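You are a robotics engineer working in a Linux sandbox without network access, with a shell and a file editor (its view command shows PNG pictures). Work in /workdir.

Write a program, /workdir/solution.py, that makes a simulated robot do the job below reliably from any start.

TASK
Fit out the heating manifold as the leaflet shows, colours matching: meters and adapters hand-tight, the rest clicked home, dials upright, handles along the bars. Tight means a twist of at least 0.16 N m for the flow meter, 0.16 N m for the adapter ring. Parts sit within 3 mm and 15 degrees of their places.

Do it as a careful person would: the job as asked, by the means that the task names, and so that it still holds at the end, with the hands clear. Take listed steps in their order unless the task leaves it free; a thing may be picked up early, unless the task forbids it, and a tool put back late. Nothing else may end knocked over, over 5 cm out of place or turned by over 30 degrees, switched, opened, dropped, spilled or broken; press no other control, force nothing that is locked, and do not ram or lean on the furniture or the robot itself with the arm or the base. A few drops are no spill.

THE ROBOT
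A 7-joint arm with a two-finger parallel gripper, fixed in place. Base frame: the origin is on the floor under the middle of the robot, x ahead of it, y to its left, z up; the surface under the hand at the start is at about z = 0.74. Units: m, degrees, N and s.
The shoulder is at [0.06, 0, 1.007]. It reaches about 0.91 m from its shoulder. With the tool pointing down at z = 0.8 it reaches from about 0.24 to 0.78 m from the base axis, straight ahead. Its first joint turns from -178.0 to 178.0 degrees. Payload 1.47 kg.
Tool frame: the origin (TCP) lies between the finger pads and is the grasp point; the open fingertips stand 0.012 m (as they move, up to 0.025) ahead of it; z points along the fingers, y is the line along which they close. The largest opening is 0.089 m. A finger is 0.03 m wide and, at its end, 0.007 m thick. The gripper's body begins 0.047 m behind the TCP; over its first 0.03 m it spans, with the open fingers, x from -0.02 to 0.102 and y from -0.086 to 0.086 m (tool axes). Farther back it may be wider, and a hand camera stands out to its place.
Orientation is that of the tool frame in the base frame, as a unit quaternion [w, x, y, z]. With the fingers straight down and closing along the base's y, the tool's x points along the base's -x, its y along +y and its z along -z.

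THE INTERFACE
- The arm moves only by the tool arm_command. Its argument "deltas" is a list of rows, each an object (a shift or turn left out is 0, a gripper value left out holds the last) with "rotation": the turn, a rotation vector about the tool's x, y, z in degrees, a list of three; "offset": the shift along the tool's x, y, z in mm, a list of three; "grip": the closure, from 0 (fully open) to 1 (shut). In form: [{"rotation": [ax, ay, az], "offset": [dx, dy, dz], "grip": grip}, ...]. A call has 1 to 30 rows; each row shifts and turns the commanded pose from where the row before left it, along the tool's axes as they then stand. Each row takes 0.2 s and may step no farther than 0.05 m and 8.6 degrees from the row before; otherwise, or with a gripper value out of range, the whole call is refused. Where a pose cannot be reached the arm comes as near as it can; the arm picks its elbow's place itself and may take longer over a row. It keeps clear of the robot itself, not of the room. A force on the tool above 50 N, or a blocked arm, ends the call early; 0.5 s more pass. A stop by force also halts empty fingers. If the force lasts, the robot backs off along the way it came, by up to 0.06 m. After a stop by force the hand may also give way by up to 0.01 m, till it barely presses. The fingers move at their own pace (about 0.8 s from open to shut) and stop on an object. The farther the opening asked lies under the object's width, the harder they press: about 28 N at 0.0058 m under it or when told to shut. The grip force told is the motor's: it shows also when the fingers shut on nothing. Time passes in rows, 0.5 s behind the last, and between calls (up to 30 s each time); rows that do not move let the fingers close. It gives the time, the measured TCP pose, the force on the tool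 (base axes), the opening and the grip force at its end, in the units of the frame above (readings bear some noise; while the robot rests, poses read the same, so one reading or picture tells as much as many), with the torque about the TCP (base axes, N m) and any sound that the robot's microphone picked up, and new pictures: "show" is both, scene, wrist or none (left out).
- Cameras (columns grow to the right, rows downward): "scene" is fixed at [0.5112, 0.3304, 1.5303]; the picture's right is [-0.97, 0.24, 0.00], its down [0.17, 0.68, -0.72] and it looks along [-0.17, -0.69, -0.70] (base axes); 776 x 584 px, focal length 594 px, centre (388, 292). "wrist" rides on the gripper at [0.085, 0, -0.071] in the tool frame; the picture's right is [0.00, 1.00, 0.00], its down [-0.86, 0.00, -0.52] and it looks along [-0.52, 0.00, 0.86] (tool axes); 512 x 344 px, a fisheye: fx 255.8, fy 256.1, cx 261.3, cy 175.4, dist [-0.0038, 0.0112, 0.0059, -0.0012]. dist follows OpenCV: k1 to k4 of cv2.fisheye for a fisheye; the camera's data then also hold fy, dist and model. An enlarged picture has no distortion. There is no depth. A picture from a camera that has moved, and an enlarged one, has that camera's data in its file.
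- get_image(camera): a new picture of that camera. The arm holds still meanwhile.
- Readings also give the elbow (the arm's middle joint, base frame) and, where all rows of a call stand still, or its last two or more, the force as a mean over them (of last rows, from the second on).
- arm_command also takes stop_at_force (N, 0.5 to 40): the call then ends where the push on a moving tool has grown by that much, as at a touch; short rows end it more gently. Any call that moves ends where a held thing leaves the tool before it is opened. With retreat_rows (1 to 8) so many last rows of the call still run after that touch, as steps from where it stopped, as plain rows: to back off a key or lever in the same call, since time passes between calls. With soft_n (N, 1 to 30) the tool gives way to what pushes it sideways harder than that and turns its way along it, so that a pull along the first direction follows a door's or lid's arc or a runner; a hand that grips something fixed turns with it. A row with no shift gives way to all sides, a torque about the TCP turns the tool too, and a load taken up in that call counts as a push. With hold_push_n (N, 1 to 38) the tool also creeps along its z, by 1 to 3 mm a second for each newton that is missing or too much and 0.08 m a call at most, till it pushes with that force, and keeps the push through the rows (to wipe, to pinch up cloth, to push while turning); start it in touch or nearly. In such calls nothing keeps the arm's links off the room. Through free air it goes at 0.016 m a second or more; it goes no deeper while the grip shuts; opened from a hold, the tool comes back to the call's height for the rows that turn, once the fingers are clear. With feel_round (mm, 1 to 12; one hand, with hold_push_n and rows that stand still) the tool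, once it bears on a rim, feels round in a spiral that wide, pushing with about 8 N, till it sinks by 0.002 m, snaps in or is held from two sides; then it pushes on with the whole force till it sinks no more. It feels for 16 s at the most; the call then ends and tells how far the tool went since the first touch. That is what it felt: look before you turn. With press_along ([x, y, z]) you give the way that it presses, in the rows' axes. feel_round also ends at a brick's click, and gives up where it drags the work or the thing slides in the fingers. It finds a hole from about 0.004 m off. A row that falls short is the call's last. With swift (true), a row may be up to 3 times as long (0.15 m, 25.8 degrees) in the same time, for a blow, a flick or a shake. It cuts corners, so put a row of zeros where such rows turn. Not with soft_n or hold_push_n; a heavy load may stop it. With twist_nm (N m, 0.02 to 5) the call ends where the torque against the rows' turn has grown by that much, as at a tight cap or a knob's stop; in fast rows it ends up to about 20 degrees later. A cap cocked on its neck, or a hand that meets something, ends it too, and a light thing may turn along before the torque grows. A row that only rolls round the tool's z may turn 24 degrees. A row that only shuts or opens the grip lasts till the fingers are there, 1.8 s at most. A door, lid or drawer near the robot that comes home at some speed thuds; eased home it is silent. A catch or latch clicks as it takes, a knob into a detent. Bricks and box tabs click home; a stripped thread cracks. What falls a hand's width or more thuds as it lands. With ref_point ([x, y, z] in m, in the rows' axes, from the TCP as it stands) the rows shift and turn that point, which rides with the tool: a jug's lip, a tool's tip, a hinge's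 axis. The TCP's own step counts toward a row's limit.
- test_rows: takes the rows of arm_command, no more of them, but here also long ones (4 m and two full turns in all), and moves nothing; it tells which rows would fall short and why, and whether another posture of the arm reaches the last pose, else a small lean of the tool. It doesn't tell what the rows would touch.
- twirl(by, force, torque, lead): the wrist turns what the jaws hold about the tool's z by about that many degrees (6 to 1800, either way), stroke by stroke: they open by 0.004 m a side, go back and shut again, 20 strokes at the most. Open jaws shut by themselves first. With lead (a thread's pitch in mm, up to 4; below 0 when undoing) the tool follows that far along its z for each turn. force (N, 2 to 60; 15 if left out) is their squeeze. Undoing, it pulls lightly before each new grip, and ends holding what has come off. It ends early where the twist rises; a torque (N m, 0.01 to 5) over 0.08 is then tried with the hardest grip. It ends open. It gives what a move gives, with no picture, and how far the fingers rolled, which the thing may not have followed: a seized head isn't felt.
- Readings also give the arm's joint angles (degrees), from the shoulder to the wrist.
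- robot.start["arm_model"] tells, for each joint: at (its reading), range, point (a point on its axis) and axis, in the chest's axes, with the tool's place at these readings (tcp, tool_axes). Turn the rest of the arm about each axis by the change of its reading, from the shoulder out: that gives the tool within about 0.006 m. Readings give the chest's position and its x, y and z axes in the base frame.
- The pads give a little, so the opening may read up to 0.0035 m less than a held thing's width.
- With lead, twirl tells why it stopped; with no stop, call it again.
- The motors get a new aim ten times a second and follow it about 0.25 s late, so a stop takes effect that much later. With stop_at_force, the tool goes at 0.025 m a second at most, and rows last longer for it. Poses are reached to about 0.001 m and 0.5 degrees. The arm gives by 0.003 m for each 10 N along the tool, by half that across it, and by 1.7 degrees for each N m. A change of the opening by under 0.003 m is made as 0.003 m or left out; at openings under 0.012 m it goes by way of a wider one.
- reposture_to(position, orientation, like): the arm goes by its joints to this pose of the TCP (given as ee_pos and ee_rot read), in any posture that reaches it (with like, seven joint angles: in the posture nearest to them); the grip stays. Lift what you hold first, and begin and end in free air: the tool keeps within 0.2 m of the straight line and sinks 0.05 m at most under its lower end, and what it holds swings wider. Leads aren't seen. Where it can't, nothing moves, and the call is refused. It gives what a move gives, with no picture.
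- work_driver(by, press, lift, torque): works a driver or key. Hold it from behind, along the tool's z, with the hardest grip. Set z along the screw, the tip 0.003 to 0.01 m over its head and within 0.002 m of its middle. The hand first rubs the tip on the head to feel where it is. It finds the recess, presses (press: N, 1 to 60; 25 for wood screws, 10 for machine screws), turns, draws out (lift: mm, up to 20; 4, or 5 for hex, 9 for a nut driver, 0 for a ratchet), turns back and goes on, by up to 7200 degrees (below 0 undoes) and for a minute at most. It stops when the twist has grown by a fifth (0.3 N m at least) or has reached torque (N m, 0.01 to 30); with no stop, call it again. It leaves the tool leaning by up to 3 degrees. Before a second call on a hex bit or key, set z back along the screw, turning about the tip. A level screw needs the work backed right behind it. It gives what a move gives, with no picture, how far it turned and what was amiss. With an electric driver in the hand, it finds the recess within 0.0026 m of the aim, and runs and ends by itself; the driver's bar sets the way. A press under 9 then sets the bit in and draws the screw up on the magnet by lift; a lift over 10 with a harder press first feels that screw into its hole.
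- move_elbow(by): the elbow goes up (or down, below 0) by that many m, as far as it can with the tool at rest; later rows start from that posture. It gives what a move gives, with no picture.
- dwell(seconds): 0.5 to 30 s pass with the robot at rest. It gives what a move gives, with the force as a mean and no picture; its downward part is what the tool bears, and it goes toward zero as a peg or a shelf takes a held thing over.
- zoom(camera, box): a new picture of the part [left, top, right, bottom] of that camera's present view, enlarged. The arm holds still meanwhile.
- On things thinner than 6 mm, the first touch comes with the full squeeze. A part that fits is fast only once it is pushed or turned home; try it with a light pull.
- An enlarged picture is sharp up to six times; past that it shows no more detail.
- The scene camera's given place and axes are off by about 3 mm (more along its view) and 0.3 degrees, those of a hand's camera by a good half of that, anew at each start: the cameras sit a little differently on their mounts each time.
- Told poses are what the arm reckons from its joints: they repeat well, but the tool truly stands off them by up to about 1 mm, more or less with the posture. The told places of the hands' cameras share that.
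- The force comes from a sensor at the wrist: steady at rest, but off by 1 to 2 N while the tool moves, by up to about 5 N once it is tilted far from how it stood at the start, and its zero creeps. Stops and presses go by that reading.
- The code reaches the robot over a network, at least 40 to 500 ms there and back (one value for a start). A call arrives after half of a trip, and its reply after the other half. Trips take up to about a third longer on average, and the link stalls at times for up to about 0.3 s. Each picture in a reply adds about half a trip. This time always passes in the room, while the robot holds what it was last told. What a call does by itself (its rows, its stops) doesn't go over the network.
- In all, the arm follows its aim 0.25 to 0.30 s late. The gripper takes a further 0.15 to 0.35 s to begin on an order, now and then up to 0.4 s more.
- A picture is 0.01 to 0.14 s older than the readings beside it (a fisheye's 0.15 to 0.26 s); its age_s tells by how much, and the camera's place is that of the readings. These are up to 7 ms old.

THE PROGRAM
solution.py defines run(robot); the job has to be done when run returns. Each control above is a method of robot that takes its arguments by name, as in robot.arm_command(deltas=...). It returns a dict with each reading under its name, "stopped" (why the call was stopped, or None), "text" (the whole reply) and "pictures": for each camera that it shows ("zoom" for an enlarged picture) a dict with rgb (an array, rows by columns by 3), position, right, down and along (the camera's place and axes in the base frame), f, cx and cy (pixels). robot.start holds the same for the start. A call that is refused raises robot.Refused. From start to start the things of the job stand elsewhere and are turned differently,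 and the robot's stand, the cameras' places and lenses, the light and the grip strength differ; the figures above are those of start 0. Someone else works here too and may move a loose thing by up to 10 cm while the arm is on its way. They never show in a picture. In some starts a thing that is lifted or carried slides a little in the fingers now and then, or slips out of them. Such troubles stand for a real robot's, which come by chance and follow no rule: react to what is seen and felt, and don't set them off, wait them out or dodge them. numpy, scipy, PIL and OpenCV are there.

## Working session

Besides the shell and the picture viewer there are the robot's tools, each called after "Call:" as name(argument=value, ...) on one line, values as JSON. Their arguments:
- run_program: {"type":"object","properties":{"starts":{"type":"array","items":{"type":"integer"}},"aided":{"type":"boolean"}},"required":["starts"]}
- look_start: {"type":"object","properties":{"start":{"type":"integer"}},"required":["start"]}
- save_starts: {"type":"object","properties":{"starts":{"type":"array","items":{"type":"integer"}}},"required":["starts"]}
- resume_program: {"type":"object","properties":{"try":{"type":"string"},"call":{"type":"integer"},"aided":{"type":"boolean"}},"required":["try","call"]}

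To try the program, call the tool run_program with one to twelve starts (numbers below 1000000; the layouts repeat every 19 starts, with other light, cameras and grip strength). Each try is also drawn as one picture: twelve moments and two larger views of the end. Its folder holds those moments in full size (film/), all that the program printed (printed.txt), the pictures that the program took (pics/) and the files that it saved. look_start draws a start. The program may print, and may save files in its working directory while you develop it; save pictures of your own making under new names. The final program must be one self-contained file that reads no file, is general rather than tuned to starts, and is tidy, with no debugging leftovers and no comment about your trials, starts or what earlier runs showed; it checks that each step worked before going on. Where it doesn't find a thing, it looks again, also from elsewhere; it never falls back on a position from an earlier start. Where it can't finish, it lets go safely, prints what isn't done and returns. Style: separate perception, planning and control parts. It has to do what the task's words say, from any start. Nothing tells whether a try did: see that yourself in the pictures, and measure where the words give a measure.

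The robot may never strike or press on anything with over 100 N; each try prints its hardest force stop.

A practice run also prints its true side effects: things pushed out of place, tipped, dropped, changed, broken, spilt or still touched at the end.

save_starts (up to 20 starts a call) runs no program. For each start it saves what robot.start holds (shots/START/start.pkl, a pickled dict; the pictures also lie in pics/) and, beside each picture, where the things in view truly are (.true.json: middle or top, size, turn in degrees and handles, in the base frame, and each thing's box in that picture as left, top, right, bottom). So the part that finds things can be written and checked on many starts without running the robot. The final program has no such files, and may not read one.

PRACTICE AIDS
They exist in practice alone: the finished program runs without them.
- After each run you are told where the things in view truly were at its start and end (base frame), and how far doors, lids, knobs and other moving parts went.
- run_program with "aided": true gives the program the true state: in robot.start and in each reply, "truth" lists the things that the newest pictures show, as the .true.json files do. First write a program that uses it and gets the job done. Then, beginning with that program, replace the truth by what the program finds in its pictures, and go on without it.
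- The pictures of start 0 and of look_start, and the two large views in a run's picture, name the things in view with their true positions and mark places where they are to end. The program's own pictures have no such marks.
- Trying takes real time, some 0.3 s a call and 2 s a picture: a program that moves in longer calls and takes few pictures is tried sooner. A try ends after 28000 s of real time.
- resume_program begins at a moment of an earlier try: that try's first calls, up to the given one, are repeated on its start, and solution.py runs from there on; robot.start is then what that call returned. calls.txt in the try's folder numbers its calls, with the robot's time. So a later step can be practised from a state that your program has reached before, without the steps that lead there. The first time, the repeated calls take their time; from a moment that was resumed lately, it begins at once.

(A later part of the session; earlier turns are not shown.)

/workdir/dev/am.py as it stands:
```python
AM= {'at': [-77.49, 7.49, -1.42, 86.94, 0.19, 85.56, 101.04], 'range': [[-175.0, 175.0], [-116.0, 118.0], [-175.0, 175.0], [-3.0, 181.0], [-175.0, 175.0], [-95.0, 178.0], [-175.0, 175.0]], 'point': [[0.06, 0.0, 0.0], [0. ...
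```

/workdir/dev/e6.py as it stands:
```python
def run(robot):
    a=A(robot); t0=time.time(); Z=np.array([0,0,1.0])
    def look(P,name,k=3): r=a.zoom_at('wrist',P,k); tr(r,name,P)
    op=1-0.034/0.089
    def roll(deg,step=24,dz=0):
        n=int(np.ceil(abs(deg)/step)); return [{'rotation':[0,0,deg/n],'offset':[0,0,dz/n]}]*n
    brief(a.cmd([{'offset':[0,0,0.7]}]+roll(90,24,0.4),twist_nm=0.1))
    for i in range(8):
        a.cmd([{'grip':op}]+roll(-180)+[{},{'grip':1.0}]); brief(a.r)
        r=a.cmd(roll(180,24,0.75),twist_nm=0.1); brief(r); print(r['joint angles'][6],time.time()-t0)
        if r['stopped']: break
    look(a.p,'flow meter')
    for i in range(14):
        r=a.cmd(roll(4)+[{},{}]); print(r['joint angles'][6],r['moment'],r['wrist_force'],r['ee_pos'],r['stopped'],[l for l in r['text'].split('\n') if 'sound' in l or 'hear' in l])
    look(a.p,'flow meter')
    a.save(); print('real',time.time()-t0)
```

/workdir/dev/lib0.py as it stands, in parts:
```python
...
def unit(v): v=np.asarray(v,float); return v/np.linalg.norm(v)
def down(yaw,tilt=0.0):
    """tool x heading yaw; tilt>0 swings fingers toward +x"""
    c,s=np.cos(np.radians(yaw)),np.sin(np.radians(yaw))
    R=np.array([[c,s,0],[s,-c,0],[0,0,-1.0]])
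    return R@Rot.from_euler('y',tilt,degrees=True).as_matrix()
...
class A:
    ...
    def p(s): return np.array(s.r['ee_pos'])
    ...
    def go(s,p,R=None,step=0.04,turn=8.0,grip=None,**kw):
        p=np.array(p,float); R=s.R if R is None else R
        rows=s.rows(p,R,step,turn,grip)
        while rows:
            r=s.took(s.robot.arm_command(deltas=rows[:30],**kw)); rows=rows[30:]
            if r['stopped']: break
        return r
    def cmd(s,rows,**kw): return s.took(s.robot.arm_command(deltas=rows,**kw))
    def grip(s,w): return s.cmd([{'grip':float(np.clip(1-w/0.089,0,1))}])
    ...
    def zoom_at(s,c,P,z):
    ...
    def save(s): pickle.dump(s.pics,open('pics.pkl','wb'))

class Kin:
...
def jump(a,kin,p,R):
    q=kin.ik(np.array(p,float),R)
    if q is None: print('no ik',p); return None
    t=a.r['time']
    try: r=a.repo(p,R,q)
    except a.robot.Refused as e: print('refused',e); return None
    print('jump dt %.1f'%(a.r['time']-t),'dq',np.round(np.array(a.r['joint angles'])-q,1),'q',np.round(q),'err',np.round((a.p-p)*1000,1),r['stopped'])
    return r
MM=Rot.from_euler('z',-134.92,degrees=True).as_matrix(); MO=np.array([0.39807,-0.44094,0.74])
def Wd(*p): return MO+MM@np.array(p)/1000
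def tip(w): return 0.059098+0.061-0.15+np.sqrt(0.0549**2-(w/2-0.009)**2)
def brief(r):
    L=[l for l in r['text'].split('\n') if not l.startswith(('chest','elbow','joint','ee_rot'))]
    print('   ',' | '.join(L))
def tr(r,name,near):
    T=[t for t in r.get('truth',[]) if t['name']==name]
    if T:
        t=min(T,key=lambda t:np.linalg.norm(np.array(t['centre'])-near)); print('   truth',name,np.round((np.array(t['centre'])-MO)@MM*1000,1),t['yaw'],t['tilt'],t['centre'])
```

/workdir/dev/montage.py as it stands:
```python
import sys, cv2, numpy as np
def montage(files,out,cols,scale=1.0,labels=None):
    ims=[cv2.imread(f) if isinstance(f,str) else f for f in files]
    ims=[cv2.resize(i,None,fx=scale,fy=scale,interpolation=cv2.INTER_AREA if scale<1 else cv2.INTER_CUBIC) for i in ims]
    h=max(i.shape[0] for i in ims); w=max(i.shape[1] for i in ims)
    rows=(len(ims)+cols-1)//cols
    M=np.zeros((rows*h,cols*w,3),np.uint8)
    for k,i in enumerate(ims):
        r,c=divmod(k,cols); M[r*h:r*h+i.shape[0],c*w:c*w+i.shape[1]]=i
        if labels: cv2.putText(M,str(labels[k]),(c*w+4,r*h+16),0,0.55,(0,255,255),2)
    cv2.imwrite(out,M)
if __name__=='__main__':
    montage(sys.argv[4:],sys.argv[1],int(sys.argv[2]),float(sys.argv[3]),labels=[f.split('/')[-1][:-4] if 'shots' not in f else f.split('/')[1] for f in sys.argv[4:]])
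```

Call:
resume_program(try="runs/008_start0", call=69, aided=true)

```text
start 0: the program ran to its end; ended at 219 s after 73 calls; force stops 0; side effects: none; picture: runs/009_start0/film.png
truly, at the start (base frame, m): flow meter middle [0.196, -0.77, 0.752], turned 109.0 degrees; locking collar middle [0.281, -0.748, 0.748], turned 11.0 degrees; adapter ring middle [0.216, -0.391, 0.749], turned 58.0 degrees; green actuator middle [0.636, -0.408, 0.765], turned -110.0 degrees; flow meter middle [0.486, -0.498, 0.757], turned -14.0 degrees; locking collar middle [0.235, -0.713, 0.748], turned 142.0 degrees; adapter ring middle [0.091, -0.542, 0.749], turned -93.0 degrees; orange actuator middle [0.463, -0.036, 0.765], turned 33.0 degrees; flow meter middle [0.236, -0.529, 0.752], turned 43.0 degrees; locking collar middle [0.152, -0.425, 0.748], turned -159.0 degrees; adapter ring middle [0.048, -0.686, 0.749], turned 25.0 degrees; purple actuator middle [0.688, -0.229, 0.765], turned -58.0 degrees; air vent middle [0.567, -0.453, 0.756], turned -2.0 degrees; red thermometer middle [0.591, -0.081, 0.756], turned -60.0 degrees; red valve handle middle [0.432, -0.259, 0.749], turned -159.0 degrees; blue thermometer middle [0.738, -0.163, 0.756], turned -171.0 degrees
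truly, at the end (base frame, m): flow meter middle [0.196, -0.77, 0.752], turned 109.0 degrees; locking collar middle [0.281, -0.748, 0.748], turned 11.0 degrees; adapter ring middle [0.216, -0.391, 0.749], turned 58.0 degrees; green actuator middle [0.636, -0.408, 0.765], turned -110.0 degrees; flow meter middle [0.486, -0.498, 0.757], turned -14.0 degrees; locking collar middle [0.235, -0.713, 0.748], turned 142.0 degrees; adapter ring middle [0.091, -0.542, 0.749], turned -93.0 degrees; orange actuator middle [0.463, -0.036, 0.765], turned 33.0 degrees; flow meter middle [0.43, -0.472, 0.858], turned -11.0 degrees; locking collar middle [0.43, -0.472, 0.845], turned -160.0 degrees; adapter ring middle [0.048, -0.686, 0.749], turned 25.0 degrees; purple actuator middle [0.688, -0.229, 0.765], turned -58.0 degrees; air vent middle [0.567, -0.453, 0.756], turned -2.0 degrees; red thermometer middle [0.446, -0.329, 0.81], turned -134.0 degrees; red valve handle middle [0.432, -0.259, 0.749], turned -159.0 degrees; blue thermometer middle [0.738, -0.163, 0.756], turned -171.0 degrees
 None {} 
[1.  0.1 9.7] [0.2, 0.3, 0.2] None {} 
[0.8 0.  8.8] [0.2, 0.3, 0.2] None {} 
[1.  0.  7.7] [0.2, 0.3, 0.3] None {} 
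[1.  0.  6.7] [0.2, 0.3, 0.3] None {} 
[0.7 0.2 5.9] [0.2, 0.4, 0.3] None {} 
[ 0.8 -0.1  4.8] [0.1, 0.3, 0.2] None {} 
[0.9 0.  3.8] [0.2, 0.2, 0.2] None {} 
   truth locking collar [  0.2  45.2 120. ] -159.0 0 [0.43, -0.473, 0.86]
   truth locking collar [ -0.6  44.5 105. ] -160.0 0 [0.43, -0.472, 0.845]
jump dt 1.8 dq [ 0.1 -0.  -0.  -0.1 -0.1  0.1  0.3] q [-9. 12.  0. 99. -0. 68. 36.] err [-0.2  0.4  0.1] None
    time: 181.8 | ee_pos: [0.5912, -0.0815, 0.7823] | wrist_force: [0.0, 0.3, 0.7] | mean force: [0.02, 0.26, 0.57] | moment: [-0.04, 0.01, 0.0] | width: 0.0374 | finger_force: 27.9
jump dt 1.8 dq [ 2.3  0.  -2.5 -0.2  0.3  0.3 -0.4] q [-41.   7.  -0. 107.  -0.  67.  79.] err [-0.7 -0.1  0.4] None
   truth red thermometer [-113.1  -45.1   94. ] -135.0 1 [0.446, -0.329, 0.834]
    time: 189.4 | ee_pos: [0.4464, -0.3299, 0.8522] | wrist_force: [-0.1, 0.2, 0.2] | moment: [-0.04, 0.05, -0.01] | width: 0.0374 | finger_force: 28.0 | stopped in row 7: the force on the tool changed by as much as was asked; the commanded pose now lies on the row's line, as far along as the tool got
[ 0.0011 -0.      0.0008]
   truth red thermometer [-113.1  -45.1   86. ] -135.0 1 [0.446, -0.329, 0.826]
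[ 1.1 -0.   0.7] [-0.8, 0.8, 2.4] None {} 
[ 0.8 -0.   0.4] [-1.7, 1.0, 4.4] None {} 
[ 0.9 -0.1  0.4] [-4.1, 2.8, 7.7] None {} 
[ 0.9 -0.1  0.4] [-3.9, 2.5, 7.5] None {} 
[ 0.9 -0.   0.1] [-4.7, 3.2, 9.4] None {} 
[ 0.9 -0.   0.1] [-5.5, 3.9, 11.1] None {} 
[ 0.9 -0.1  0.1] [-6.2, 4.5, 13.0] None {} 
[ 0.9 -0.1  0.1] [-7.0, 5.0, 14.8] None {} 
[ 0.9 -0.1  0.1] [-7.7, 5.6, 16.6] None {} 
[ 0.6 -0.1 -9.9] [-2.1, 1.1, -0.6] None {} 
[ 0.6 -0.1 -9.7] [-3.1, 1.7, 0.9] None {} 
[  0.6  -0.1 -10.2] [-3.5, 1.9, 1.7] None {} 
[  0.5  -0.  -11.9] [-3.0, 1.6, 1.2] None {} 
[  0.5  -0.  -12.3] [-3.1, 1.8, 1.8] None {} 
[  0.5   0.1 -14.4] [-3.1, 1.8, 1.6] None {} 
[  0.5   0.1 -14.9] [-3.2, 1.8, 1.7] None {} 
[  0.6  -0.  -15. ] [-3.3, 1.8, 2.1] None {} 
[  0.6  -0.  -15. ] [-4.2, 2.7, 4.5] None {} 
[  0.6  -0.  -15.1] [-4.9, 3.2, 6.5] None {} 
[  0.7  -0.1 -15.1] [-5.7, 3.9, 8.3] None {} 
[  0.7  -0.1 -15.1] [-6.4, 4.5, 10.2] None {} 
[  0.7  -0.1 -15.1] [-7.1, 5.1, 12.1] None {} 
   truth red thermometer [-113.1  -45.1   70. ] -134.0 0 [0.446, -0.329, 0.81]
   truth red thermometer [-113.1  -45.1   70. ] -134.0 0 [0.446, -0.329, 0.81]
real 82.83215761184692
```

```bash
cd /workdir; d=$(ls -d runs/* | tail -1); cat $d/printed.txt | head -40 | cut -c1-330; tail -1 $d/calls.txt;  python3 dev/montage.py view/m.png 4 0.6 $d/pics/*zoom.png
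```

```text
jump dt 2.5 dq [ 2.7 -0.1 -2.6  0.1 -0.3  0.   0.4] q [-78.  -7.   0. 123.   0.  64. -33.] err [-0.4  0.4  0. ] None
    time: 135.3 | ee_pos: [0.1524, -0.4255, 0.7673] | wrist_force: [0.1, 0.3, 0.3] | mean force: [0.1, 0.35, 0.34] | moment: [-0.04, 0.01, 0.0] | width: 0.0324 | finger_force: 27.6
jump dt 2.6 dq [-1.4  0.1  1.8 -0.1 -0.7  0.2  0.5] q [-52.  26.  -0.  81.   0.  74.  -7.] err [-0.8 -0.4  0. ] None
   truth locking collar [  0.2  45.2 166. ] -159.0 0 [0.43, -0.473, 0.906]
    time: 145.7 | ee_pos: [0.4311, -0.4726, 0.9014] | wrist_force: [0.1, 0.6, 0.3] | moment: [-0.03, 0.02, 0.0] | width: 0.0324 | finger_force: 27.8 | stopped in row 15: the force on the tool changed by as much as was asked; the commanded pose now lies on the row's line, as far along as the tool got
[0.0012 0.0001 0.0259]
   truth locking collar [  0.2  45.2 142. ] -159.0 0 [0.43, -0.473, 0.882]
[ 1.   0.1 25. ] [0.1, 0.4, 0.2] None {} 
[ 1.   0.1 23.6] [0.0, 0.2, 0.1] None {} 
[ 1.1 -0.1 22.6] [0.1, 0.2, 0.2] None {} 
[ 0.9  0.  21.7] [0.3, 0.3, 0.4] None {} 
[ 0.9  0.  21.6] [0.2, 0.2, 0.4] None {} 
[ 1.   0.1 19.9] [0.2, 0.2, 0.4] None {} 
[ 0.8  0.  18.9] [0.2, 0.2, 0.3] None {} 
[ 1.1  0.1 17.9] [0.2, 0.1, 0.3] None {} 
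[ 1.   0.  16.9] [0.2, 0.3, 0.4] None {} 
[ 1.   0.  15.8] [0.2, 0.3, 0.3] None {} 
[ 1.   0.  14.7] [0.3, 0.4, 0.4] None {} 
[ 1.   0.1 13.9] [0.4, 0.3, 0.5] None {} 
[ 0.9  0.  12.8] [0.2, 0.3, 0.4] None {} 
[ 1.   0.  11.7] [0.2, 0.3, 0.4] None {} 
[ 0.9  0.  10.7] [0.2, 0.5, 0.3] None {} 
[1.  0.1 9.7] [0.2, 0.3, 0.2] None {} 
[0.8 0.  8.8] [0.2, 0.3, 0.2] None {} 
[1.  0.  7.7] [0.2, 0.3, 0.3] None {} 
[1.  0.  6.7] [0.2, 0.3, 0.3] None {} 
[0.7 0.2 5.9] [0.2, 0.4, 0.3] None {} 
[ 0.8 -0.1  4.8] [0.1, 0.3, 0.2] None {} 
[0.9 0.  3.8] [0.2, 0.2, 0.2] None {} 
   truth locking collar [  0.2  45.2 120. ] -159.0 0 [0.43, -0.473, 0.86]
   truth locking collar [ -0.6  44.5 105. ] -160.0 0 [0.43, -0.472, 0.845]
jump dt 1.8 dq [ 0.1 -0.  -0.  -0.1 -0.1  0.1  0.3] q [-9. 12.  0. 99. -0. 68. 36.] err [-0.2  0.4  0.1] None
    time: 181.8 | ee_pos: [0.5912, -0.0815, 0.7823] | wrist_force: [0.0, 0.3, 0.7] | mean force: [0.02, 0.26, 0.57] | moment: [-0.04, 0.01, 0.0] | width: 0.0374 | finger_force: 27.9
jump dt 1.8 dq [ 2.3  0.  -2.5 -0.2  0.3  0.3 -0.4] q [-41.   7.  -0. 107.  -0.  67.  79.] err [-0.7 -0.1  0.4] None
   truth red thermometer [-113.1  -45.1   94. ] -135.0 1 [0.446, -0.329, 0.834]
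    time: 189.4 | ee_pos: [0.4464, -0.3299, 0.8522] | wrist_force: [-0.1, 0.2, 0.2] | moment: [-0.04, 0.05, -0.01] | width: 0.0374 | finger_force: 28.0 | stopped in row 7: the force on the tool changed by as much as was asked; the commanded pose now lies on the row's line, as far along as the tool got
[ 0.0011 -0.      0.0008]
   truth red thermometer [-113.1  -45.1   86. ] -135.0 1 [0.446, -0.329, 0.826]
[ 1.1 -0.   0.7] [-0.8, 0.8, 2.4] None {} 
[ 0.8 -0.   0.4] [-1.7, 1.0, 4.4] None {} 
142 218.8 s zoom
```

View /workdir/view/m.png

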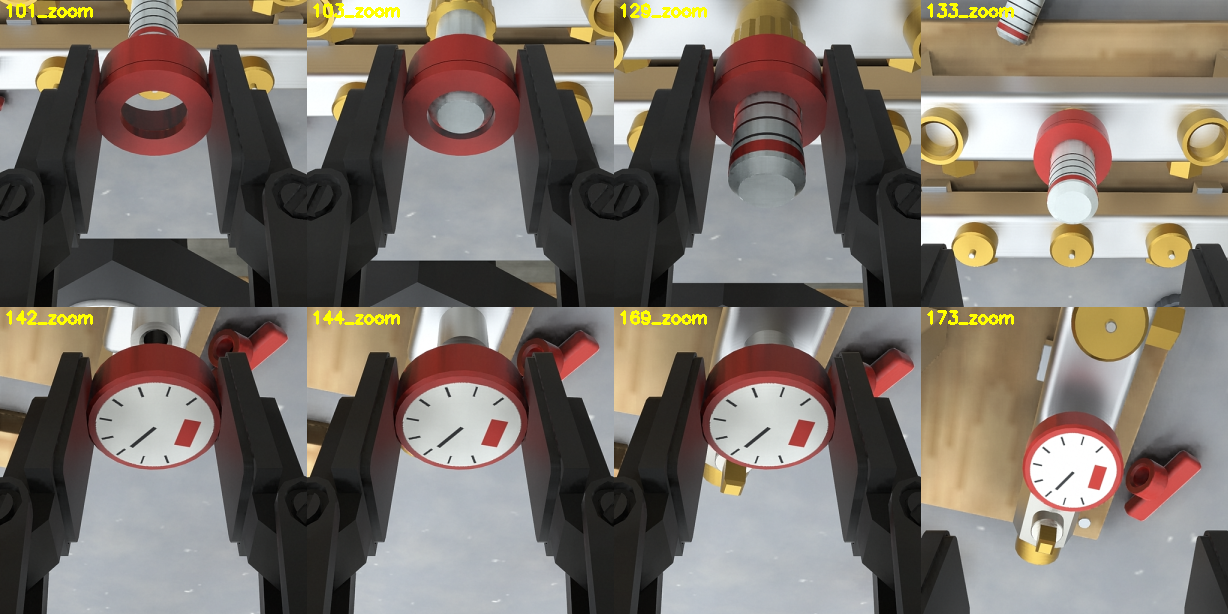

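```bash
cd /workdir; tail -8 runs/009_start0/calls.txt; cat > dev/e8.py <<'E'
def frame(z,y):
    z=unit(z); y=unit(y); return np.array([np.cross(y,z),y,z]).T
def run(robot):
    a=A(robot); t0=time.time(); Z=np.array([0,0,1.0])
    kin=Kin(dict(robot.start,arm_model=AM))
    def look(P,name,k=3): r=a.zoom_at('wrist',P,k); tr(r,name,P)
    def fly(P,R):
        if a.p[2]<0.97: a.go([*a.p[:2],0.98])
        if jump(a,kin,[P[0],P[1],0.98],R) is None: raise SystemExit
        a.go(P,R)
    for f in (18,26,34):
        r=a.cmd([{}]*6,hold_push_n=f,soft_n=3); brief(r); print([k for k in r])
    look(a.p,'red thermometer')
    brief(a.cmd([{}]*6,hold_push_n=1,soft_n=3))
    brief(a.cmd([{'offset':[0,0,-1]}]*4))
    a.grip(0.06); a.go(a.p+0.07*Z)
    R=down(-45); P=Wd(0,45,98+3)+Z*tip(0.032); fly(P+0.06*Z,R); a.go(P,R); brief(a.grip(0))
    for f in (6,12,18,26,34):
        r=a.cmd([{}]*5,hold_push_n=f,soft_n=3); brief(r)
    look(a.p,'locking collar')
    brief(a.cmd([{}]*6,hold_push_n=1,soft_n=3))
    brief(a.cmd([{'offset':[0,0,-1]}]*3))
    a.grip(0.06); a.go(a.p+0.07*Z)
    R=down(-45); P=np.array([0.216,-0.391,0.74+0.002+tip(0.041)]); fly(P,R); a.grip(0)
    Q=Wd(0,-45,63)+[0,0,P[2]-0.74]; fly(Q+0.005*Z,R)
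    brief(a.cmd([{}]*5,hold_push_n=8,feel_round=3)); print(a.p-Q); look(a.p,'adapter ring')
    a.save(); print('real',time.time()-t0)
E
cat dev/lib0.py dev/am.py dev/e8.py > solution.py
```

```text
135 211.7 s arm_command
136 212.9 s arm_command
137 214.0 s arm_command
138 215.2 s arm_command
139 215.4 s zoom
140 217.4 s arm_command
141 218.5 s arm_command
142 218.8 s zoom
```

Call:
resume_program(try="runs/009_start0", call=138, aided=true)

```text
start 0: the program ran to its end; ended at 276 s after 32 calls; force stops 0; side effects: ufh adapter0 is still touched; picture: runs/010_start0/film.png
truly, at the start (base frame, m): flow meter middle [0.196, -0.77, 0.752], turned 109.0 degrees; locking collar middle [0.281, -0.748, 0.748], turned 11.0 degrees; adapter ring middle [0.216, -0.391, 0.749], turned 58.0 degrees; green actuator middle [0.636, -0.408, 0.765], turned -110.0 degrees; flow meter middle [0.486, -0.498, 0.757], turned -14.0 degrees; locking collar middle [0.235, -0.713, 0.748], turned 142.0 degrees; adapter ring middle [0.091, -0.542, 0.749], turned -93.0 degrees; orange actuator middle [0.463, -0.036, 0.765], turned 33.0 degrees; flow meter middle [0.236, -0.529, 0.752], turned 43.0 degrees; locking collar middle [0.152, -0.425, 0.748], turned -159.0 degrees; adapter ring middle [0.048, -0.686, 0.749], turned 25.0 degrees; purple actuator middle [0.688, -0.229, 0.765], turned -58.0 degrees; air vent middle [0.567, -0.453, 0.756], turned -2.0 degrees; red thermometer middle [0.591, -0.081, 0.756], turned -60.0 degrees; red valve handle middle [0.432, -0.259, 0.749], turned -159.0 degrees; blue thermometer middle [0.738, -0.163, 0.756], turned -171.0 degrees
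truly, at the end (base frame, m): adapter ring middle [0.366, -0.409, 0.806], turned 56.0 degrees; green actuator middle [0.636, -0.408, 0.765], turned -110.0 degrees; flow meter middle [0.486, -0.498, 0.757], turned -14.0 degrees; adapter ring middle [0.091, -0.542, 0.749], turned -93.0 degrees; orange actuator middle [0.463, -0.036, 0.765], turned 33.0 degrees; flow meter middle [0.43, -0.472, 0.858], turned -11.0 degrees; locking collar middle [0.43, -0.472, 0.844], turned -164.0 degrees; adapter ring middle [0.048, -0.686, 0.749], turned 25.0 degrees; purple actuator middle [0.688, -0.229, 0.765], turned -58.0 degrees; air vent middle [0.567, -0.453, 0.756], turned -2.0 degrees; red thermometer middle [0.445, -0.329, 0.81], turned -133.0 degrees; red valve handle middle [0.432, -0.259, 0.749], turned -159.0 degrees; blue thermometer middle [0.738, -0.163, 0.756], turned -171.0 degrees; blue valve handle middle [0.788, -0.455, 0.749], turned 112.0 degrees; manifold leaflet middle [0.608, -0.699, 0.873], turned -132.0 degrees
.4445, -0.3291, 0.8372] | wrist_force: [4.8, -3.9, -2.1] | moment: [-0.13, -0.13, -0.02] | width: 0.0374 | finger_force: 27.6
jump dt 2.6 dq [-0.2  0.3  0.2 -0.4  0.1  0.3 -0.1] q [-52.  26.  -0.  81.   0.  74.  -7.] err [ 0.2 -0.7 -0.4] None
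    time: 236.2 | ee_pos: [0.4303, -0.4728, 0.8652] | wrist_force: [2.0, 1.7, 0.6] | mean force: [0.81, 0.79, 0.38] | moment: [-0.01, -0.08, -0.01] | width: 0.0324 | finger_force: 27.9
    time: 237.9 | ee_pos: [0.4304, -0.4728, 0.8651] | wrist_force: [0.8, 2.4, 5.7] | mean force: [0.77, 3.02, 5.12] | moment: [0.05, -0.05, -0.01] | width: 0.0324 | finger_force: 27.5
    time: 239.7 | ee_pos: [0.4306, -0.4728, 0.865] | wrist_force: [-1.2, 3.9, 12.6] | mean force: [-0.91, 4.19, 11.08] | moment: [0.09, 0.0, 0.01] | width: 0.0324 | finger_force: 27.2
    time: 241.4 | ee_pos: [0.4306, -0.4723, 0.8642] | wrist_force: [-1.3, 3.6, 15.9] | mean force: [-1.35, 4.37, 15.59] | moment: [0.13, -0.01, 0.03] | width: 0.0324 | finger_force: 27.8 | heard: snap
    time: 243.2 | ee_pos: [0.4308, -0.4725, 0.8624] | wrist_force: [-1.4, 3.4, 25.4] | mean force: [-1.81, 4.43, 22.71] | moment: [0.2, 0.05, 0.04] | width: 0.032 | finger_force: 27.3
    time: 245.0 | ee_pos: [0.4308, -0.4724, 0.8622] | wrist_force: [-1.3, 2.8, 32.1] | mean force: [-2.33, 4.31, 31.22] | moment: [0.09, -0.03, 0.04] | width: 0.032 | finger_force: 27.7
   truth locking collar [ -0.6  44.5 104. ] -165.0 0 [0.43, -0.472, 0.844]
    time: 247.3 | ee_pos: [0.4308, -0.4727, 0.8622] | wrist_force: [1.2, -0.3, 4.3] | mean force: [3.94, -4.08, 8.11] | moment: [-0.17, -0.09, 0.02] | width: 0.032 | finger_force: 28.4
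    time: 248.7 | ee_pos: [0.4309, -0.4727, 0.8622] | wrist_force: [2.8, -3.0, 0.1] | moment: [-0.25, -0.11, -0.03] | width: 0.032 | finger_force: 28.0
jump dt 1.9 dq [ 2.6 -0.1 -2.4  0.  -0.6 -0.   0.6] q [-68. -10.  -0. 125.  -0.  64. -23.] err [-0.1  0.   0.4] None
jump dt 2.1 dq [-0.2  0.   0.2  0.   0.   0.3 -0.3] q [-53.   7.  -0. 106.  -0.  67.  -8.] err [-0.4  0.1 -0.3] None
    time: 275.2 | ee_pos: [0.3667, -0.4089, 0.822] | wrist_force: [0.5, -0.2, 1.0] | mean force: [-0.74, 1.19, 7.03] | moment: [-0.07, -0.04, 0.01] | width: 0.0418 | finger_force: 27.6 | the tool went since the first touch: [-0.0007, 0.0015, -0.0057] | stopped in row 5: it sank and bears again, or is held from two sides; the commanded pose is now the measured one
[ 0.0005  0.0003 -0.0068]
   truth adapter ring [  0.  -45.3  66. ] 56.0 0 [0.366, -0.409, 0.806]
real 52.52335596084595
```

```bash
cd /workdir; d=$(ls -d runs/* | tail -1); cat $d/printed.txt | head -20 | cut -c1-400; tail -1 $d/calls.txt
```

```text
    time: 217.1 | ee_pos: [0.4457, -0.3297, 0.8362] | wrist_force: [-1.5, 1.0, 15.9] | mean force: [-3.48, 2.86, 15.73] | moment: [0.22, 0.31, -0.04] | width: 0.0374 | finger_force: 28.2
['stopped', 'text', 'time', 'ee_pos', 'ee_rot', 'wrist_force', 'mean force', 'moment', 'width', 'finger_force', 'joint angles', 'elbow', "joints allow a turn about the tool's z of", 'chest position', 'chest axes', 'truth', 'pictures']
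    time: 219.1 | ee_pos: [0.4455, -0.3295, 0.8361] | wrist_force: [-2.6, 2.0, 25.1] | mean force: [-3.55, 2.89, 23.91] | moment: [0.18, 0.26, -0.04] | width: 0.0374 | finger_force: 28.1
['stopped', 'text', 'time', 'ee_pos', 'ee_rot', 'wrist_force', 'mean force', 'moment', 'width', 'finger_force', 'joint angles', 'elbow', "joints allow a turn about the tool's z of", 'chest position', 'chest axes', 'truth', 'pictures']
    time: 221.1 | ee_pos: [0.4454, -0.3294, 0.8354] | wrist_force: [-1.6, 1.9, 33.2] | mean force: [-3.01, 2.89, 31.76] | moment: [0.12, 0.17, -0.09] | width: 0.0374 | finger_force: 27.7
['stopped', 'text', 'time', 'ee_pos', 'ee_rot', 'wrist_force', 'mean force', 'moment', 'width', 'finger_force', 'joint angles', 'elbow', "joints allow a turn about the tool's z of", 'chest position', 'chest axes', 'truth', 'pictures']
   truth red thermometer [-113.1  -45.1   70. ] -134.0 0 [0.446, -0.329, 0.81]
    time: 223.4 | ee_pos: [0.4449, -0.329, 0.8354] | wrist_force: [2.1, -1.5, 2.8] | mean force: [4.33, -3.44, 7.29] | moment: [-0.05, -0.04, -0.02] | width: 0.0374 | finger_force: 28.1
    time: 224.9 | ee_pos: [0.4445, -0.3291, 0.8372] | wrist_force: [4.8, -3.9, -2.1] | moment: [-0.13, -0.13, -0.02] | width: 0.0374 | finger_force: 27.6
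jump dt 2.6 dq [-0.2  0.3  0.2 -0.4  0.1  0.3 -0.1] q [-52.  26.  -0.  81.   0.  74.  -7.] err [ 0.2 -0.7 -0.4] None
    time: 236.2 | ee_pos: [0.4303, -0.4728, 0.8652] | wrist_force: [2.0, 1.7, 0.6] | mean force: [0.81, 0.79, 0.38] | moment: [-0.01, -0.08, -0.01] | width: 0.0324 | finger_force: 27.9
    time: 237.9 | ee_pos: [0.4304, -0.4728, 0.8651] | wrist_force: [0.8, 2.4, 5.7] | mean force: [0.77, 3.02, 5.12] | moment: [0.05, -0.05, -0.01] | width: 0.0324 | finger_force: 27.5
    time: 239.7 | ee_pos: [0.4306, -0.4728, 0.865] | wrist_force: [-1.2, 3.9, 12.6] | mean force: [-0.91, 4.19, 11.08] | moment: [0.09, 0.0, 0.01] | width: 0.0324 | finger_force: 27.2
    time: 241.4 | ee_pos: [0.4306, -0.4723, 0.8642] | wrist_force: [-1.3, 3.6, 15.9] | mean force: [-1.35, 4.37, 15.59] | moment: [0.13, -0.01, 0.03] | width: 0.0324 | finger_force: 27.8 | heard: snap
    time: 243.2 | ee_pos: [0.4308, -0.4725, 0.8624] | wrist_force: [-1.4, 3.4, 25.4] | mean force: [-1.81, 4.43, 22.71] | moment: [0.2, 0.05, 0.04] | width: 0.032 | finger_force: 27.3
    time: 245.0 | ee_pos: [0.4308, -0.4724, 0.8622] | wrist_force: [-1.3, 2.8, 32.1] | mean force: [-2.33, 4.31, 31.22] | moment: [0.09, -0.03, 0.04] | width: 0.032 | finger_force: 27.7
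   truth locking collar [ -0.6  44.5 104. ] -165.0 0 [0.43, -0.472, 0.844]
    time: 247.3 | ee_pos: [0.4308, -0.4727, 0.8622] | wrist_force: [1.2, -0.3, 4.3] | mean force: [3.94, -4.08, 8.11] | moment: [-0.17, -0.09, 0.02] | width: 0.032 | finger_force: 28.4
    time: 248.7 | ee_pos: [0.4309, -0.4727, 0.8622] | wrist_force: [2.8, -3.0, 0.1] | moment: [-0.25, -0.11, -0.03] | width: 0.032 | finger_force: 28.0
jump dt 1.9 dq [ 2.6 -0.1 -2.4  0.  -0.6 -0.   0.6] q [-68. -10.  -0. 125.  -0.  64. -23.] err [-0.1  0.   0.4] None
170 275.5 s zoom
```

```bash
cd /workdir; cat > dev/e9.py <<'E'
def frame(z,y):
    z=unit(z); y=unit(y); return np.array([np.cross(y,z),y,z]).T
def run(robot):
    a=A(robot); t0=time.time(); Z=np.array([0,0,1.0])
    kin=Kin(dict(robot.start,arm_model=AM))
    def look(P,name,k=3): r=a.zoom_at('wrist',P,k); tr(r,name,P)
    def fly(P,R):
        if a.p[2]<0.97: a.go([*a.p[:2],0.98])
        if jump(a,kin,[P[0],P[1],0.98],R) is None: raise SystemExit
        a.go(P,R)
    def b(r,Q=0): print('  ',r['time'],np.round((a.p-Q)@MM*1000,1),r['wrist_force'],r['moment'],r['width'],r.get('heard'),r.get('the tool went since the first touch'),(r['stopped'] or '')[:50])
    def roll(deg,step=24,dz=0):
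        n=int(np.ceil(abs(deg)/step)); return [{'rotation':[0,0,deg/n],'offset':[0,0,dz/n]}]*n
    def press(Q,name):
        b(a.cmd([{}]*5,hold_push_n=8,feel_round=3),Q); look(a.p,name)
        for f in (8,14,20,26,32,38):
            r=a.cmd([{}]*5,hold_push_n=f,soft_n=3); b(r,Q)
            if r.get('heard'): break
        b(a.cmd([{}]*6,hold_push_n=1,soft_n=3),Q); look(a.p,name)
    op=1-0.05/0.089
    a.cmd([{'grip':op}]+roll(90))
    for i in range(9):
        a.cmd([{'grip':op}]+roll(-60)+[{},{'grip':1.0}]+roll(60,24,0.25)) if 0 else None
        break
    a.cmd(roll(60))
    for i in range(12):
        a.cmd([{'grip':op}]+roll(-60-0)+[{},{'grip':1.0}]) if 0 else None
        break
    a.cmd([{'offset':[0,0,-40]}]*3); a.go(a.p,down(-45)); a.cmd(roll(-90)); a.cmd(roll(-20));a.go(a.p,down(135)); a.cmd([{'offset':[0,0,40]}]*3); a.cmd(roll(55))
    for i in range(14):
        a.cmd([{'grip':op}]+roll(-110)+[{},{'grip':1.0}])
        r=a.cmd(roll(110,24,0.46),twist_nm=0.1); b(r); print(r['joint angles'][6])
        if r['stopped']: break
    for i in range(8):
        r=a.cmd(roll(3)+[{},{}]); b(r)
    look(a.p,'adapter ring')
    a.grip(0.065); a.go(a.p+0.07*Z)
    R=down(0); P=np.array([0.463,-0.036,0.76+tip(0.042)]); fly(P,R); b(a.grip(0))
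    R=down(-135); Q=Wd(0,-45,71)+[0,0,P[2]-0.74]; fly(Q+0.004*Z,R); press(Q,'orange actuator')
    a.grip(0.06); a.go(a.p+0.07*Z); look(Wd(0,-45,90),'orange actuator')
    R=down(-120); P=Wd(-112,-45,54+18)+Z*tip(0.038); fly(P,R); b(a.grip(0)); b(a.go(P+0.02*Z,step=0.002,stop_at_force=6))
    Q=Wd(-112,45,101.3+18)+Z*tip(0.038); fly(Q+0.004*Z,R); press(Q,'red thermometer')
    a.grip(0.06); a.go(a.p+0.07*Z); look(Wd(-112,45,110),'red thermometer')
    a.save(); print('real',time.time()-t0)
E
python3 - <<'E'
s=open('/workdir/dev/e9.py').read()
i=s.index("    a.cmd([{'grip':op}]+roll(90))"); j=s.index("    for i in range(14):")
s=s[:i]+"    a.cmd([{'grip':op}]+[{'offset':[0,0,-40]}]*4); P=a.p-0.16*Z; jump(a,kin,a.p,down(-135)); a.go(P); a.cmd(roll(70))\n"+s[j:]
open('/workdir/dev/e9.py','w').write(s)
E
cat dev/lib0.py dev/am.py dev/e9.py > solution.py
```

```text
(no output)
```

Call:
resume_program(try="runs/010_start0", call=169, aided=true)

```text
start 0: the program ran to its end; ended at 385 s after 56 calls; force stops 0; side effects: none; picture: runs/011_start0/film.png
truly, at the start (base frame, m): flow meter middle [0.196, -0.77, 0.752], turned 109.0 degrees; locking collar middle [0.281, -0.748, 0.748], turned 11.0 degrees; adapter ring middle [0.216, -0.391, 0.749], turned 58.0 degrees; green actuator middle [0.636, -0.408, 0.765], turned -110.0 degrees; flow meter middle [0.486, -0.498, 0.757], turned -14.0 degrees; locking collar middle [0.235, -0.713, 0.748], turned 142.0 degrees; adapter ring middle [0.091, -0.542, 0.749], turned -93.0 degrees; orange actuator middle [0.463, -0.036, 0.765], turned 33.0 degrees; flow meter middle [0.236, -0.529, 0.752], turned 43.0 degrees; locking collar middle [0.152, -0.425, 0.748], turned -159.0 degrees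; adapter ring middle [0.048, -0.686, 0.749], turned 25.0 degrees; purple actuator middle [0.688, -0.229, 0.765], turned -58.0 degrees; air vent middle [0.567, -0.453, 0.756], turned -2.0 degrees; red thermometer middle [0.591, -0.081, 0.756], turned -60.0 degrees; red valve handle middle [0.432, -0.259, 0.749], turned -159.0 degrees; blue thermometer middle [0.738, -0.163, 0.756], turned -171.0 degrees
truly, at the end (base frame, m): flow meter middle [0.196, -0.77, 0.752], turned 109.0 degrees; locking collar middle [0.281, -0.748, 0.748], turned 11.0 degrees; adapter ring middle [0.366, -0.409, 0.806], turned -32.0 degrees; green actuator middle [0.636, -0.408, 0.765], turned -110.0 degrees; flow meter middle [0.486, -0.498, 0.757], turned -14.0 degrees; locking collar middle [0.235, -0.713, 0.748], turned 142.0 degrees; adapter ring middle [0.091, -0.542, 0.749], turned -93.0 degrees; orange actuator middle [0.366, -0.408, 0.832], turned -100.0 degrees; flow meter middle [0.43, -0.472, 0.858], turned -11.0 degrees; locking collar middle [0.43, -0.472, 0.844], turned -164.0 degrees; adapter ring middle [0.048, -0.686, 0.749], turned 25.0 degrees; purple actuator middle [0.688, -0.229, 0.765], turned -58.0 degrees; air vent middle [0.567, -0.453, 0.756], turned -2.0 degrees; red thermometer middle [0.509, -0.393, 0.842], turned -132.0 degrees; red valve handle middle [0.432, -0.259, 0.749], turned -159.0 degrees; blue thermometer middle [0.738, -0.163, 0.756], turned -171.0 degrees
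4.6  68. ] -33.0 8 [0.366, -0.41, 0.808]
jump dt 4.3 dq [-0.3 -0.1  0.2 -0.1  0.3  0.1 -0.2] q [ -5. -13.  -0. 128.  -0.  64.  -5.] err [-0.2  0.4  0.5] None
   312.9 [-300.7  354.   784.1] [-0.1, 0.1, -0.1] [-0.07, 0.0, -0.01] 0.041 None None 
jump dt 2.6 dq [ 5.2 -0.2 -5.5  0.3  0.7 -0.4 -0.8] q [-53.   7.  -0. 106.   0.  67.  82.] err [-0.1 -0.5  0.3] None
   336.8 [-1.   0.6 -4.2] [-2.5, 2.0, 6.4] [-0.16, 0.05, -0.04] 0.041 None [0.0008, -0.0009, 0.0] 
   truth orange actuator [ -0.7 -44.6  92. ] -101.0 0 [0.367, -0.409, 0.832]
   338.9 [-1.   0.5 -4.2] [-3.0, 1.2, 7.7] [-0.17, 0.06, -0.04] 0.041 None None 
   340.7 [-1.   0.5 -4.2] [-3.4, 3.1, 14.2] [-0.05, 0.14, -0.05] 0.041 None None 
   342.4 [-1.1  0.4 -4.3] [-1.3, 1.4, 17.5] [0.04, 0.21, -0.03] 0.041 None None 
   344.2 [-1.   0.4 -4.4] [-2.1, 1.9, 23.5] [0.1, 0.19, -0.01] 0.041 None None 
   345.9 [-1.   0.2 -4.5] [-2.1, 3.1, 30.5] [0.12, 0.18, -0.02] 0.041 None None 
   347.6 [ -1.2  -0.  -12.6] [0.0, -0.1, 27.3] [-0.01, 0.02, -0.03] 0.041 None None 
   349.6 [ -1.5  -1.  -12.6] [1.7, -1.0, 3.4] [0.02, 0.01, -0.01] 0.041 None None 
   truth orange actuator [ -0.7 -46.   92. ] -100.0 0 [0.366, -0.408, 0.832]
   truth orange actuator [ -0.7 -46.   92. ] -100.0 0 [0.366, -0.408, 0.832]
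jump dt 1.1 dq [-0.4 -0.1  0.5  0.   0.   0.1  0.2] q [-41.   7.  -0. 107.  -0.  67.  79.] err [-0.1  0.4  0.5] None
   359.6 [-80.1 549.1 836.1] [0.3, 0.2, 0.2] [-0.05, -0.05, -0.02] 0.0374 None None 
   362.6 [-81.2 547.5 855.5] [0.0, 0.5, -0.2] [-0.07, 0.0, -0.02] 0.0374 None None 
jump dt 2.2 dq [ 2.  -0.  -2.5  0.   1.1  0.1 -0.6] q [-41.  25.   0.  82.  -0.  73.  79.] err [-0.1  0.   0.5] None
   371.7 [ 0.5  0.9 -9.4] [0.3, 0.0, 0.7] [-0.07, -0.05, -0.01] 0.0374 None [-0.0001, 0.0, -0.0057] stopped in row 5: it sank and bears again, or is h
   truth red thermometer [-113.    45.4  108. ] -132.0 2 [0.51, -0.393, 0.848]
   373.8 [ 0.5  1.  -9.5] [-2.9, 2.8, 7.7] [0.06, 0.06, 0.0] 0.0374 None None 
   375.6 [  0.4   0.5 -10.9] [-1.7, 1.7, 12.1] [0.03, 0.0, -0.01] 0.0374 None None 
   377.3 [  0.4   0.7 -11.8] [-3.0, 2.2, 18.3] [0.09, 0.04, -0.01] 0.0374 None None 
   379.1 [  0.9   0.3 -16. ] [-4.3, 3.7, 25.3] [0.19, 0.05, -0.01] 0.0374 snap None 
   381.0 [  0.9  -0.1 -16.1] [1.1, -1.6, 2.8] [-0.06, -0.04, -0.01] 0.0371 None None 
   truth red thermometer [-112.3   44.7  102. ] -132.0 1 [0.509, -0.393, 0.842]
   truth red thermometer [-112.3   44.7  102. ] -132.0 1 [0.509, -0.393, 0.842]
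real 96.26744747161865
```

```bash
cd /workdir; d=$(ls -d runs/* | tail -1); cat $d/printed.txt | head -42 | cut -c1-200; tail -1 $d/calls.txt; python3 dev/montage.py view/m.png 4 0.6 $d/pics/*zoom.png
```

```text
jump dt 2.9 dq [ 7.3  0.1 -7.8 -0.3  1.   0.2 -0.9] q [-53.   6.  -0. 107.  -0.  67.  82.] err [-0.1 -0.7  0.9] None
   289.5 [ 29.9 546.3 829.5] [0.0, 0.7, 1.8] [-0.1, 0.04, -0.01] 0.0392 None None stopped in row 5: the torque grew by the amount as
140.7
   290.8 [ 29.9 546.4 829.7] [0.5, 0.4, 0.4] [-0.09, 0.09, -0.01] 0.0389 None None 
   292.2 [ 29.8 546.4 829.7] [0.8, 0.5, 0.0] [-0.06, 0.07, -0.01] 0.0389 None None 
   293.5 [ 29.7 546.3 829.7] [0.3, 0.1, 0.1] [-0.07, 0.04, -0.01] 0.0389 None None 
   294.9 [ 29.7 546.6 829.7] [0.2, 2.9, 0.9] [-0.07, 0.07, -0.01] 0.0389 None None 
   296.2 [ 29.5 546.5 829.7] [0.6, 0.9, 0.1] [-0.09, 0.02, 0.0] 0.0389 None None 
   297.6 [ 30.3 547.  829.8] [0.2, 1.9, 0.6] [0.01, -0.01, -0.01] 0.0389 None None 
   299.0 [ 30.  547.1 829.8] [0.2, 1.3, 2.7] [-0.05, 0.0, -0.01] 0.0389 None None 
   300.3 [ 29.9 547.1 829.8] [0.1, 1.1, 2.9] [-0.05, -0.02, -0.01] 0.0389 None None 
   truth adapter ring [  0.7 -44.6  68. ] -33.0 8 [0.366, -0.41, 0.808]
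jump dt 4.3 dq [-0.3 -0.1  0.2 -0.1  0.3  0.1 -0.2] q [ -5. -13.  -0. 128.  -0.  64.  -5.] err [-0.2  0.4  0.5] None
   312.9 [-300.7  354.   784.1] [-0.1, 0.1, -0.1] [-0.07, 0.0, -0.01] 0.041 None None 
jump dt 2.6 dq [ 5.2 -0.2 -5.5  0.3  0.7 -0.4 -0.8] q [-53.   7.  -0. 106.   0.  67.  82.] err [-0.1 -0.5  0.3] None
   336.8 [-1.   0.6 -4.2] [-2.5, 2.0, 6.4] [-0.16, 0.05, -0.04] 0.041 None [0.0008, -0.0009, 0.0] 
   truth orange actuator [ -0.7 -44.6  92. ] -101.0 0 [0.367, -0.409, 0.832]
   338.9 [-1.   0.5 -4.2] [-3.0, 1.2, 7.7] [-0.17, 0.06, -0.04] 0.041 None None 
   340.7 [-1.   0.5 -4.2] [-3.4, 3.1, 14.2] [-0.05, 0.14, -0.05] 0.041 None None 
   342.4 [-1.1  0.4 -4.3] [-1.3, 1.4, 17.5] [0.04, 0.21, -0.03] 0.041 None None 
   344.2 [-1.   0.4 -4.4] [-2.1, 1.9, 23.5] [0.1, 0.19, -0.01] 0.041 None None 
   345.9 [-1.   0.2 -4.5] [-2.1, 3.1, 30.5] [0.12, 0.18, -0.02] 0.041 None None 
   347.6 [ -1.2  -0.  -12.6] [0.0, -0.1, 27.3] [-0.01, 0.02, -0.03] 0.041 None None 
   349.6 [ -1.5  -1.  -12.6] [1.7, -1.0, 3.4] [0.02, 0.01, -0.01] 0.041 None None 
   truth orange actuator [ -0.7 -46.   92. ] -100.0 0 [0.366, -0.408, 0.832]
   truth orange actuator [ -0.7 -46.   92. ] -100.0 0 [0.366, -0.408, 0.832]
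jump dt 1.1 dq [-0.4 -0.1  0.5  0.   0.   0.1  0.2] q [-41.   7.  -0. 107.  -0.  67.  79.] err [-0.1  0.4  0.5] None
   359.6 [-80.1 549.1 836.1] [0.3, 0.2, 0.2] [-0.05, -0.05, -0.02] 0.0374 None None 
   362.6 [-81.2 547.5 855.5] [0.0, 0.5, -0.2] [-0.07, 0.0, -0.02] 0.0374 None None 
jump dt 2.2 dq [ 2.  -0.  -2.5  0.   1.1  0.1 -0.6] q [-41.  25.   0.  82.  -0.  73.  79.] err [-0.1  0.   0.5] None
   371.7 [ 0.5  0.9 -9.4] [0.3, 0.0, 0.7] [-0.07, -0.05, -0.01] 0.0374 None [-0.0001, 0.0, -0.0057] stopped in row 5: it sank and bears again, or is h
   truth red thermometer [-113.    45.4  108. ] -132.0 2 [0.51, -0.393, 0.848]
   373.8 [ 0.5  1.  -9.5] [-2.9, 2.8, 7.7] [0.06, 0.06, 0.0] 0.0374 None None 
   375.6 [  0.4   0.5 -10.9] [-1.7, 1.7, 12.1] [0.03, 0.0, -0.01] 0.0374 None None 
   377.3 [  0.4   0.7 -11.8] [-3.0, 2.2, 18.3] [0.09, 0.04, -0.01] 0.0374 None None 
   379.1 [  0.9   0.3 -16. ] [-4.3, 3.7, 25.3] [0.19, 0.05, -0.01] 0.0374 snap None 
   381.0 [  0.9  -0.1 -16.1] [1.1, -1.6, 2.8] [-0.06, -0.04, -0.01] 0.0371 None None 
   truth red thermometer [-112.3   44.7  102. ] -132.0 1 [0.509, -0.393, 0.842]
   truth red thermometer [-112.3   44.7  102. ] -132.0 1 [0.509, -0.393, 0.842]
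real 96.26744747161865
225 384.4 s zoom
```

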